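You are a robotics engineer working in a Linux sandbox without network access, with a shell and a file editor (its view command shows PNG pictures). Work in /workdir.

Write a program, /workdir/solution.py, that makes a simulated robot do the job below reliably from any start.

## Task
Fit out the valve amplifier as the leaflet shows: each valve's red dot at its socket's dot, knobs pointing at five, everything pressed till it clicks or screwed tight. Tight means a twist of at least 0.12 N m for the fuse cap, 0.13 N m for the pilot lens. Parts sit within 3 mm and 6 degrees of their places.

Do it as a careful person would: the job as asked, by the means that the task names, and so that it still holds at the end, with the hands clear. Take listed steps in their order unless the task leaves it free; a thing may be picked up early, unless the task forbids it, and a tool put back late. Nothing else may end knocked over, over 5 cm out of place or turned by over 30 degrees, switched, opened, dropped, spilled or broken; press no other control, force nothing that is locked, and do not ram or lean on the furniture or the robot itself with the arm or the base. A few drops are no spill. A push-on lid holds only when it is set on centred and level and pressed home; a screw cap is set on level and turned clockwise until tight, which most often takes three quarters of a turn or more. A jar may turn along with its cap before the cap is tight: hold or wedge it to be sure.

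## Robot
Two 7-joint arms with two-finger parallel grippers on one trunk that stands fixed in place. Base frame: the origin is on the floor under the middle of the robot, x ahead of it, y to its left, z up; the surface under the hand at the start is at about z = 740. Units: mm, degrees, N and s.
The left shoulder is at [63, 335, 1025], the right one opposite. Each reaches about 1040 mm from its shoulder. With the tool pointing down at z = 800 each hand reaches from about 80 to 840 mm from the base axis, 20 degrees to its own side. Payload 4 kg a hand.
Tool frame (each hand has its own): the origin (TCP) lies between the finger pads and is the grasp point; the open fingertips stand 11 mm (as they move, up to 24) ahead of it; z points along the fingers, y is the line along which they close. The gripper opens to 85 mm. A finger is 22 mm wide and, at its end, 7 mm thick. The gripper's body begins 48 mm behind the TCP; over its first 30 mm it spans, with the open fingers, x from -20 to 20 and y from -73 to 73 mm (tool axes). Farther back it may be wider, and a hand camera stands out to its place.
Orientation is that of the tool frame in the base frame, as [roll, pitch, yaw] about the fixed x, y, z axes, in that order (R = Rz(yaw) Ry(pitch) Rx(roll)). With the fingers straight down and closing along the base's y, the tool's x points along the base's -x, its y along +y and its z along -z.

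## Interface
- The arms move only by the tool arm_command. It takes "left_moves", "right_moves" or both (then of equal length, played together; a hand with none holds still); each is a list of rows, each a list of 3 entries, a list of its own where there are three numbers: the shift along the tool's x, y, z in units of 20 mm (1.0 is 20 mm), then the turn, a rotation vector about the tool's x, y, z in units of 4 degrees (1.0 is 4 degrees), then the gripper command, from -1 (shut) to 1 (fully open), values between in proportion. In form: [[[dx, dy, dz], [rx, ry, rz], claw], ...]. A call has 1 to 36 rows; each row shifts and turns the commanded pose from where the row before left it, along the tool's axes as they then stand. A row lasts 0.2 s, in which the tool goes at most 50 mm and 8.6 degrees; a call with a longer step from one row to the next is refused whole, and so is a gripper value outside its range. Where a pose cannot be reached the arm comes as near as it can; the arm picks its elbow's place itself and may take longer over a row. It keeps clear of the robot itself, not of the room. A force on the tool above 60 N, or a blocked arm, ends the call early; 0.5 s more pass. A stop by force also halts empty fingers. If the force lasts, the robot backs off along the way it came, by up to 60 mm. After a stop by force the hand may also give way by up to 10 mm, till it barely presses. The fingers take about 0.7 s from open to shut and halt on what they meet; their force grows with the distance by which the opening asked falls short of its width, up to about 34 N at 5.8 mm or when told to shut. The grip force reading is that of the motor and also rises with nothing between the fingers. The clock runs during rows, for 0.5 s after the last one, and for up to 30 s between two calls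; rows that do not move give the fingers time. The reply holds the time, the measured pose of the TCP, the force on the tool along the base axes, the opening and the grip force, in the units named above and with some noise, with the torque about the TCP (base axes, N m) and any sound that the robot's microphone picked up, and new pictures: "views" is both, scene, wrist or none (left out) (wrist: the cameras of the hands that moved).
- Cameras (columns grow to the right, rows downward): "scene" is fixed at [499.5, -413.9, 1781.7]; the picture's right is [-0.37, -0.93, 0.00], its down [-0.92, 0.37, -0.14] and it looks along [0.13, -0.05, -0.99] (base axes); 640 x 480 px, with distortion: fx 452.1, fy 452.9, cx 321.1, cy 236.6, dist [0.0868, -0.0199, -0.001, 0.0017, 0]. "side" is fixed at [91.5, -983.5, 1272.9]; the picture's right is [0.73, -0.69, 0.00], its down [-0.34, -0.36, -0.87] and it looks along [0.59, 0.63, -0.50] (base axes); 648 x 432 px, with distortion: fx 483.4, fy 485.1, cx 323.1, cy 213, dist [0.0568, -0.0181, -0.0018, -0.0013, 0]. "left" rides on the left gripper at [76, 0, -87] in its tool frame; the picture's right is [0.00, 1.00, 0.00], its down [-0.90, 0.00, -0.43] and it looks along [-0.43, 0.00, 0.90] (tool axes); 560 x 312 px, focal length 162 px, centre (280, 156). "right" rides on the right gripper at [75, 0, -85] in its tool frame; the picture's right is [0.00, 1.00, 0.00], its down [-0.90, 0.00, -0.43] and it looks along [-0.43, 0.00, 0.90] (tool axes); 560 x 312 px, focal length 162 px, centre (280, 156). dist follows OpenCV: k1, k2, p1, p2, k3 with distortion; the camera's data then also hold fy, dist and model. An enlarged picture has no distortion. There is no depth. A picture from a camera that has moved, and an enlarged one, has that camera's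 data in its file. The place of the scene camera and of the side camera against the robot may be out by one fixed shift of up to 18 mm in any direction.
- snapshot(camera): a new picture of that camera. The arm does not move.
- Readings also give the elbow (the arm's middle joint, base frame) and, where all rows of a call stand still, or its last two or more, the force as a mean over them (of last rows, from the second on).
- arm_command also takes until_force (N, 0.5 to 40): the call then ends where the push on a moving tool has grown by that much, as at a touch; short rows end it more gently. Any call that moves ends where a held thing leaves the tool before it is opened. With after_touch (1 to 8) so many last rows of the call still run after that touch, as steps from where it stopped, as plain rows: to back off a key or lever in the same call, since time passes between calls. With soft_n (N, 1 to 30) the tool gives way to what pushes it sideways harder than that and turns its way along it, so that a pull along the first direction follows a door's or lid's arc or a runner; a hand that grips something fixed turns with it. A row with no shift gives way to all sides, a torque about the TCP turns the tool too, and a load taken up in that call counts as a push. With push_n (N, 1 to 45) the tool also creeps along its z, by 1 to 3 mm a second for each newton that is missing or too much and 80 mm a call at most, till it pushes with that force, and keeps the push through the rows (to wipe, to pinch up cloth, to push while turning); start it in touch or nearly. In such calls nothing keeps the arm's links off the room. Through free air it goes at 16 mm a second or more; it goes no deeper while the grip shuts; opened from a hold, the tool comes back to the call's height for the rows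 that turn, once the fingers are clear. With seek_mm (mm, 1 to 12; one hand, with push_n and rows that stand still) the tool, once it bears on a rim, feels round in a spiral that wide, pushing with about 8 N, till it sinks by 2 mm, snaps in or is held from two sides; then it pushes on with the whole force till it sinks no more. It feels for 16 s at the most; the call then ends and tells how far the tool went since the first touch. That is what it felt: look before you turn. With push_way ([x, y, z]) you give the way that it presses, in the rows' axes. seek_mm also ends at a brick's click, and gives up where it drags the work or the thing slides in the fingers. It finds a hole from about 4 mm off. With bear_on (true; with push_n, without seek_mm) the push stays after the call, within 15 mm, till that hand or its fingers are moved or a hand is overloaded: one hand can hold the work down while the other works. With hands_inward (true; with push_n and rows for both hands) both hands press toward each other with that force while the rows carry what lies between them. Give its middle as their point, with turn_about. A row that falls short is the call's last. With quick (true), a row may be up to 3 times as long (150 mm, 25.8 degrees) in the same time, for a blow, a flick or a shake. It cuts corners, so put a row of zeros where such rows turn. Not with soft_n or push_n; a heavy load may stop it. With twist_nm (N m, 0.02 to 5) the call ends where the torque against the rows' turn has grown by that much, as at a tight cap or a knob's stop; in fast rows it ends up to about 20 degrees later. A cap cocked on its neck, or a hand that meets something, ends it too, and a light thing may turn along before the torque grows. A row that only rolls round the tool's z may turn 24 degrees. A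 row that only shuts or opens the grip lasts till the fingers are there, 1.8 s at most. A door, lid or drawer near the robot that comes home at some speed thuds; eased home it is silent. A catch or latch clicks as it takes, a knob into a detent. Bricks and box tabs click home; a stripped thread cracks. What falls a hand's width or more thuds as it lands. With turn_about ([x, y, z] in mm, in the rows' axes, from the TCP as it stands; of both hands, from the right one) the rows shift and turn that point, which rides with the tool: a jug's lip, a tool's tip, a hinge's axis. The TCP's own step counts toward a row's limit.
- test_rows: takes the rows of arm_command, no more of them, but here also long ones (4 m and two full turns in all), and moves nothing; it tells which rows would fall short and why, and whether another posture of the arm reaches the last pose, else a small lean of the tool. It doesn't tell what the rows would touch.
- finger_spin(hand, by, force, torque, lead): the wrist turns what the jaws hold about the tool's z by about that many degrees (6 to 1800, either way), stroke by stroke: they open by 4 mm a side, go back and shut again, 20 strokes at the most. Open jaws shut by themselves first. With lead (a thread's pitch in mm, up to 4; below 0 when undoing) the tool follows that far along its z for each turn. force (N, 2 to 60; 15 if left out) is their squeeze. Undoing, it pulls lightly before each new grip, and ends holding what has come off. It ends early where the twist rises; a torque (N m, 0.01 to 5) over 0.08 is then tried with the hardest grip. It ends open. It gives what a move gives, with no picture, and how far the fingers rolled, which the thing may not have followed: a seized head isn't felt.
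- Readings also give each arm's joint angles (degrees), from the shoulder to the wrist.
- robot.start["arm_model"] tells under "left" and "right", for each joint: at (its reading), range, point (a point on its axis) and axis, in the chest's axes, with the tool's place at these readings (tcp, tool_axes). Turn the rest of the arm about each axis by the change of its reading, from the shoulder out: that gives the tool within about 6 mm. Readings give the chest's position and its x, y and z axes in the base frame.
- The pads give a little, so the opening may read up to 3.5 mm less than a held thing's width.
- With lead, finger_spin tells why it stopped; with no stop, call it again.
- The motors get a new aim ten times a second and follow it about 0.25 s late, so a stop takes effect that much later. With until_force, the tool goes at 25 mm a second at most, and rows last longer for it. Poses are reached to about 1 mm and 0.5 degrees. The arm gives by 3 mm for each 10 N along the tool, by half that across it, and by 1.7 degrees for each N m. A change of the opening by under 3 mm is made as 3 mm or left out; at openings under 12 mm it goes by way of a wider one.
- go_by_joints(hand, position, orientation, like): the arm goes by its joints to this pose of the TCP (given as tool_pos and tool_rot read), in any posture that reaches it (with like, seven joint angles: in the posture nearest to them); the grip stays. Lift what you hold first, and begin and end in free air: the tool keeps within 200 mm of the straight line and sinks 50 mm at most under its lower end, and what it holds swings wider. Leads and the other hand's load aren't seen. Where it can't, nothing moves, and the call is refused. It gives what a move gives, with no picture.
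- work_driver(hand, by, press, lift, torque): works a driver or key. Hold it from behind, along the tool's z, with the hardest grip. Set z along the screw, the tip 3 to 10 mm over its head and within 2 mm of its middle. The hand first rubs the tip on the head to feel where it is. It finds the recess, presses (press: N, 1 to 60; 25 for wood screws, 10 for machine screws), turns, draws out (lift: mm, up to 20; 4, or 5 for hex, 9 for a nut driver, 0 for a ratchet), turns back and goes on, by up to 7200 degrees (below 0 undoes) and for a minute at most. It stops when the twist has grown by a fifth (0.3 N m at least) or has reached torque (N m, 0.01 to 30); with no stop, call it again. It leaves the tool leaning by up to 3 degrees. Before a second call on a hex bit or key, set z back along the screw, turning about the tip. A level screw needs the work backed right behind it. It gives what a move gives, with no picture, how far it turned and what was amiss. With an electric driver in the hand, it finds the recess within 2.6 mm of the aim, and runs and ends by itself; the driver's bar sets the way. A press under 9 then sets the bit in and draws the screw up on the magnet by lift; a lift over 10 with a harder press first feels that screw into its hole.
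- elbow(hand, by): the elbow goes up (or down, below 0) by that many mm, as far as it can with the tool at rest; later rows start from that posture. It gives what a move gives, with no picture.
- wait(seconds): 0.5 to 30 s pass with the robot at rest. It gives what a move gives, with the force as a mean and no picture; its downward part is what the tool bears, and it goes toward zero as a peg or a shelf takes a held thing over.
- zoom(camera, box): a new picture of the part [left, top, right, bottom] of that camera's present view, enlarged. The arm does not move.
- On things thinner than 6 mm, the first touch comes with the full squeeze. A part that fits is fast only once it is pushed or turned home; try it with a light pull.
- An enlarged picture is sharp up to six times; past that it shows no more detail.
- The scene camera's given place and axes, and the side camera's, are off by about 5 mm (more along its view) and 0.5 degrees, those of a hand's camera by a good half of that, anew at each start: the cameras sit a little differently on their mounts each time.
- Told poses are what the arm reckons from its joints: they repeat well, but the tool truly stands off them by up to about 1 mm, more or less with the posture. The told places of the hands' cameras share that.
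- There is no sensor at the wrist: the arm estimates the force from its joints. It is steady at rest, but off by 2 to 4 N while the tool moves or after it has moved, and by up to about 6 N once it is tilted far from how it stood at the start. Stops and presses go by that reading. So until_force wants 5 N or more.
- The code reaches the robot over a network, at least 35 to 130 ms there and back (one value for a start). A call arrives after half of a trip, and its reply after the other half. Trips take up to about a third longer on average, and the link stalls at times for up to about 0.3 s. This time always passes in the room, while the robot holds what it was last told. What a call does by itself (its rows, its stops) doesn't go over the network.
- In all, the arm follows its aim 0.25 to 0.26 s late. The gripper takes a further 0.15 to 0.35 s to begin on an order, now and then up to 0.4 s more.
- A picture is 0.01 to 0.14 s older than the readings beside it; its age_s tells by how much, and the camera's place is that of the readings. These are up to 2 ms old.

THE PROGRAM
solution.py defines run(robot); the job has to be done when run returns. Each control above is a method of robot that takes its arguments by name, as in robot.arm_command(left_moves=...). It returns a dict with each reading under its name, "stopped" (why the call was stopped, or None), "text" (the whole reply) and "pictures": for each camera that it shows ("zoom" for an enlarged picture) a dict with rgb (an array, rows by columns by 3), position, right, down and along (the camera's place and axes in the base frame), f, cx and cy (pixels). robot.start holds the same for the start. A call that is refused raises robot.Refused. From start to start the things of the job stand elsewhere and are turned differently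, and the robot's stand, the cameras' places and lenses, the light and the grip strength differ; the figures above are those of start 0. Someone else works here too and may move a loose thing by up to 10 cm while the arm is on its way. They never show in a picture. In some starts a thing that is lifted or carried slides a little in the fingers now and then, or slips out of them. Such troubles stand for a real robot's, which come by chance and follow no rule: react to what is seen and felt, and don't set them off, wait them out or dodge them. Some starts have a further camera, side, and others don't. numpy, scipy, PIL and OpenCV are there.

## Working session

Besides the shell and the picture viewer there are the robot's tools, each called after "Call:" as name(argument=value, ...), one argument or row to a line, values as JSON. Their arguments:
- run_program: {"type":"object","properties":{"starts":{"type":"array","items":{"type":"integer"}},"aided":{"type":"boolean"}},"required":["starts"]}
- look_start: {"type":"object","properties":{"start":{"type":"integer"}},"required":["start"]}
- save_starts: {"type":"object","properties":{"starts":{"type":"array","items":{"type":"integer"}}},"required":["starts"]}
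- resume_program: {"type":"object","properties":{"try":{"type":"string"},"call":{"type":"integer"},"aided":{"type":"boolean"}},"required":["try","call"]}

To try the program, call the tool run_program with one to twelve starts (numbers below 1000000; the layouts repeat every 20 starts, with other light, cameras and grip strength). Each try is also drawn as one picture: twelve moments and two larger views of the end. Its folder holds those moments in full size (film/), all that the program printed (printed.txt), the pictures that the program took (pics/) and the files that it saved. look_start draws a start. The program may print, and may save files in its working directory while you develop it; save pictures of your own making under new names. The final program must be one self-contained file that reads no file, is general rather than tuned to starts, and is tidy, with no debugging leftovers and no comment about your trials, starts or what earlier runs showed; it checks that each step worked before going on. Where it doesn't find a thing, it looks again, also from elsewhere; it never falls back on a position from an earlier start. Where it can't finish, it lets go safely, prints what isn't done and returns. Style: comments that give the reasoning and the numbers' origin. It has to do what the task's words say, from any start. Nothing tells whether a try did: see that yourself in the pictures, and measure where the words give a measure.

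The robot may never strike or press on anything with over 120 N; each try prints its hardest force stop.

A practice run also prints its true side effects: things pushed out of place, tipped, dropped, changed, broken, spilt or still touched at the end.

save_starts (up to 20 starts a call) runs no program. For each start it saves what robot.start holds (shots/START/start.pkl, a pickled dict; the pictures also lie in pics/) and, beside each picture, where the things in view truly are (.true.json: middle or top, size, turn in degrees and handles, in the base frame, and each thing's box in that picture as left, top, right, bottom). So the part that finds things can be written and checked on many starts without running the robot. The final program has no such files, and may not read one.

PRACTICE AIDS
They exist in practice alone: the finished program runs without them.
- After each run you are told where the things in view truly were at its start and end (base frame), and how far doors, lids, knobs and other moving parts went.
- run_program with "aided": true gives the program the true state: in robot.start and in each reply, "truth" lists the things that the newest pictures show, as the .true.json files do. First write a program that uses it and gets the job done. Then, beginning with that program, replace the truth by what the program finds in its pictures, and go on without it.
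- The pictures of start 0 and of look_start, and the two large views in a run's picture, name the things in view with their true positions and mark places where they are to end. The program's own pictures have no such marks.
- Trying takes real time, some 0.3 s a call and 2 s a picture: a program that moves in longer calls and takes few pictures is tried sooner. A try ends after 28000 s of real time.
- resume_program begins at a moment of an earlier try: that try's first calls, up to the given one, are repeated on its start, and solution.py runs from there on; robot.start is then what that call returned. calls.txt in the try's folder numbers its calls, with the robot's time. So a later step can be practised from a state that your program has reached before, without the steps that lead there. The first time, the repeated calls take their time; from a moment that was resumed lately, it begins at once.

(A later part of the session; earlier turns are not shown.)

View /workdir/v/b.png

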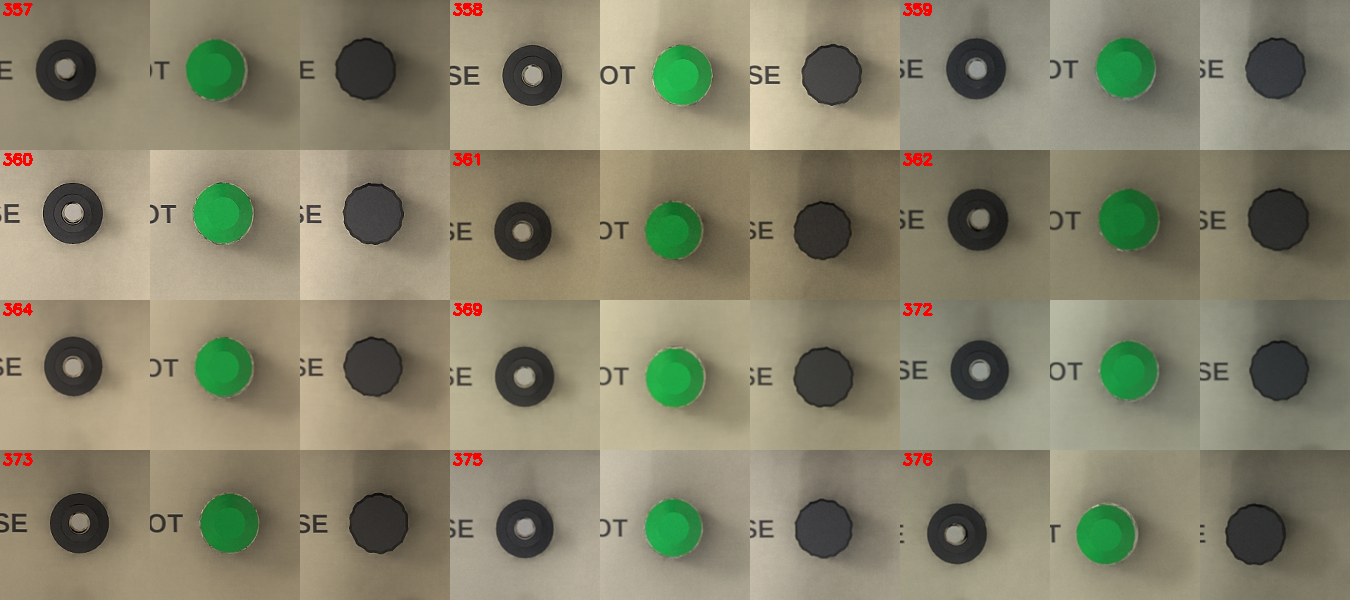

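View /workdir/v/a.png

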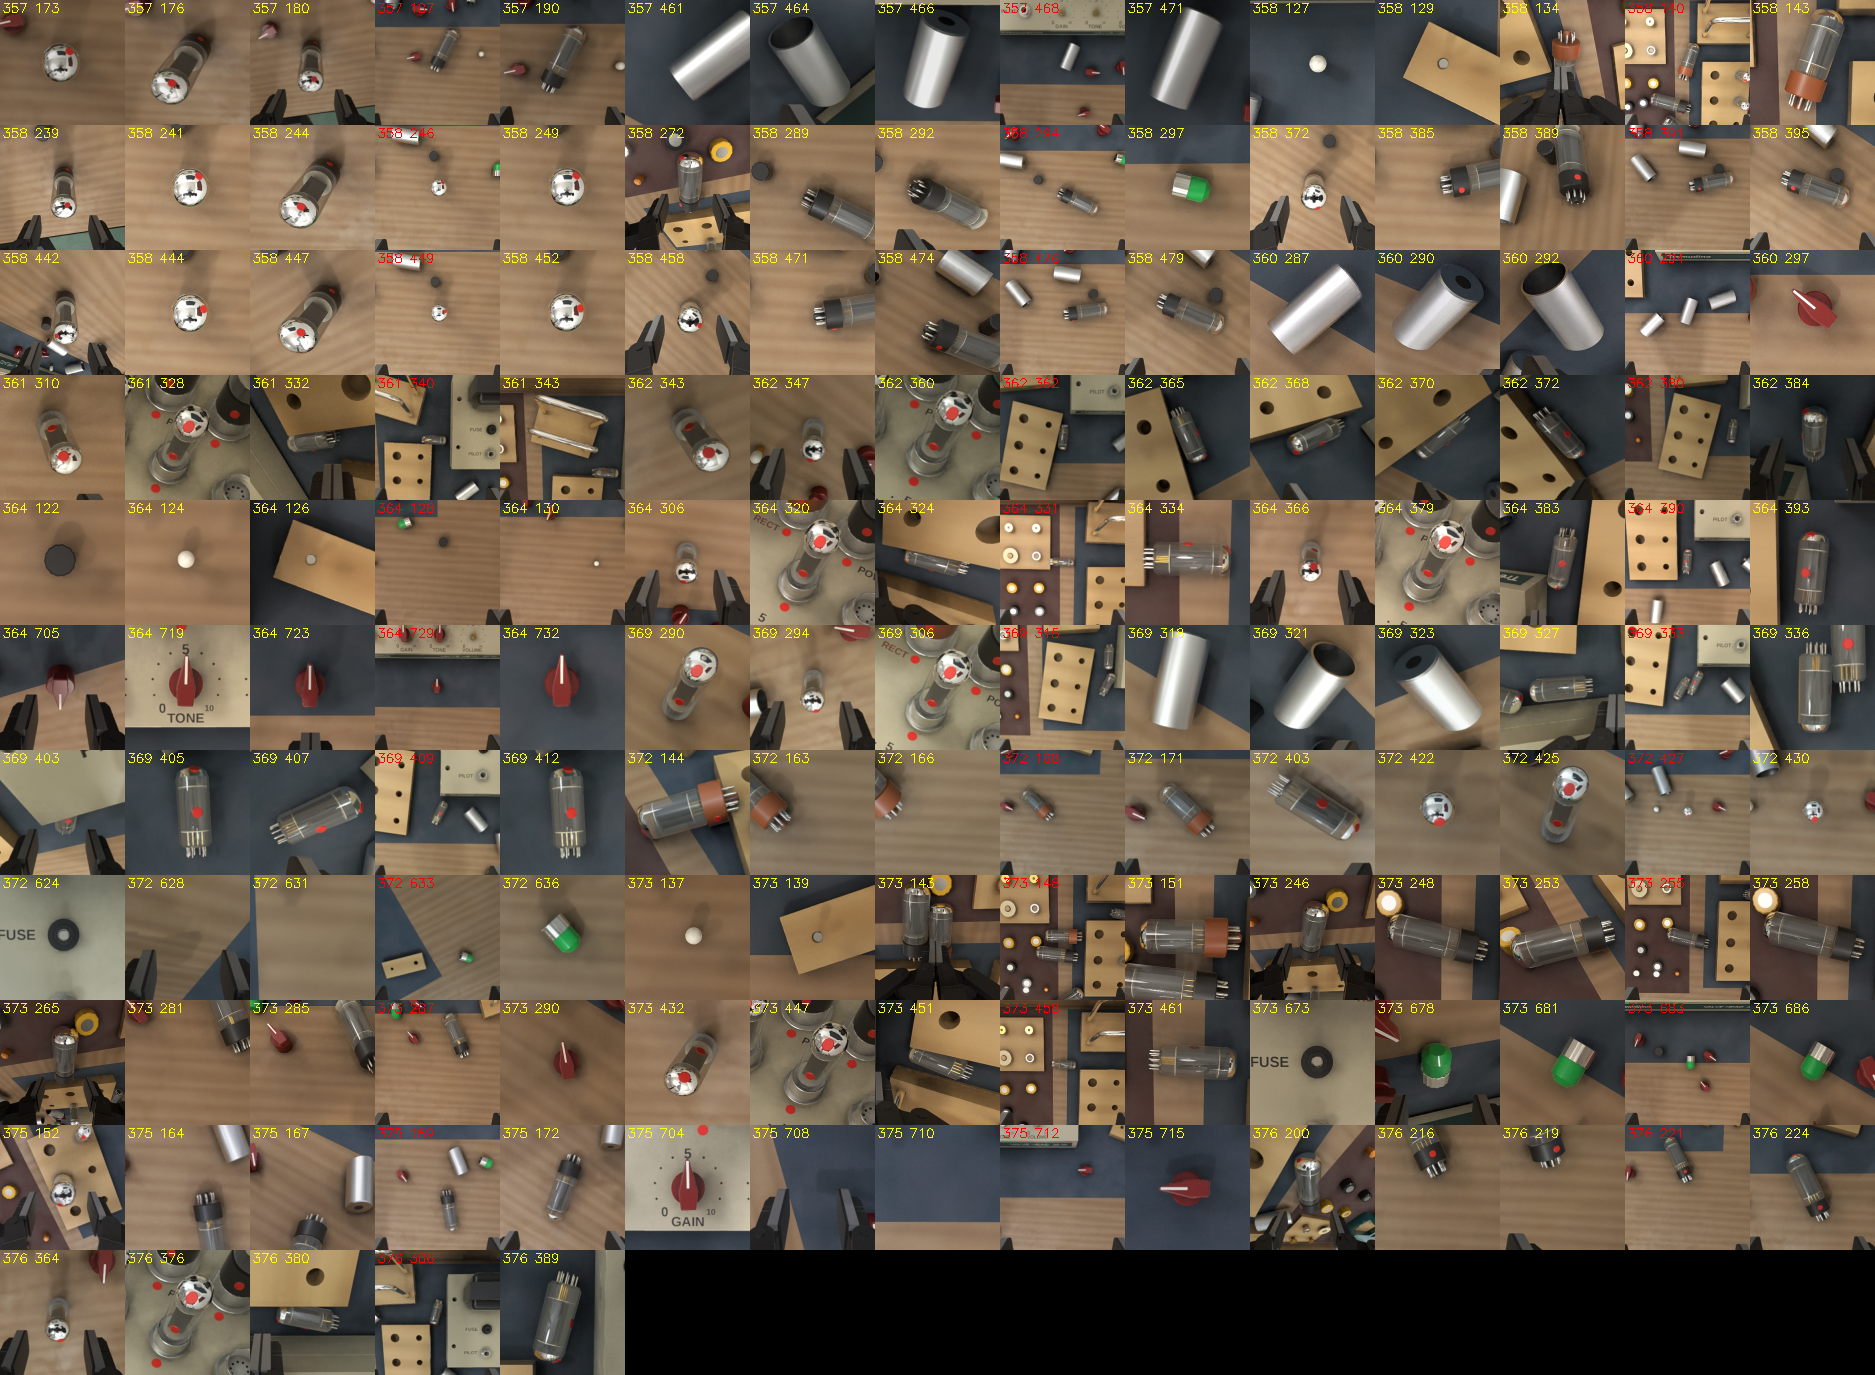

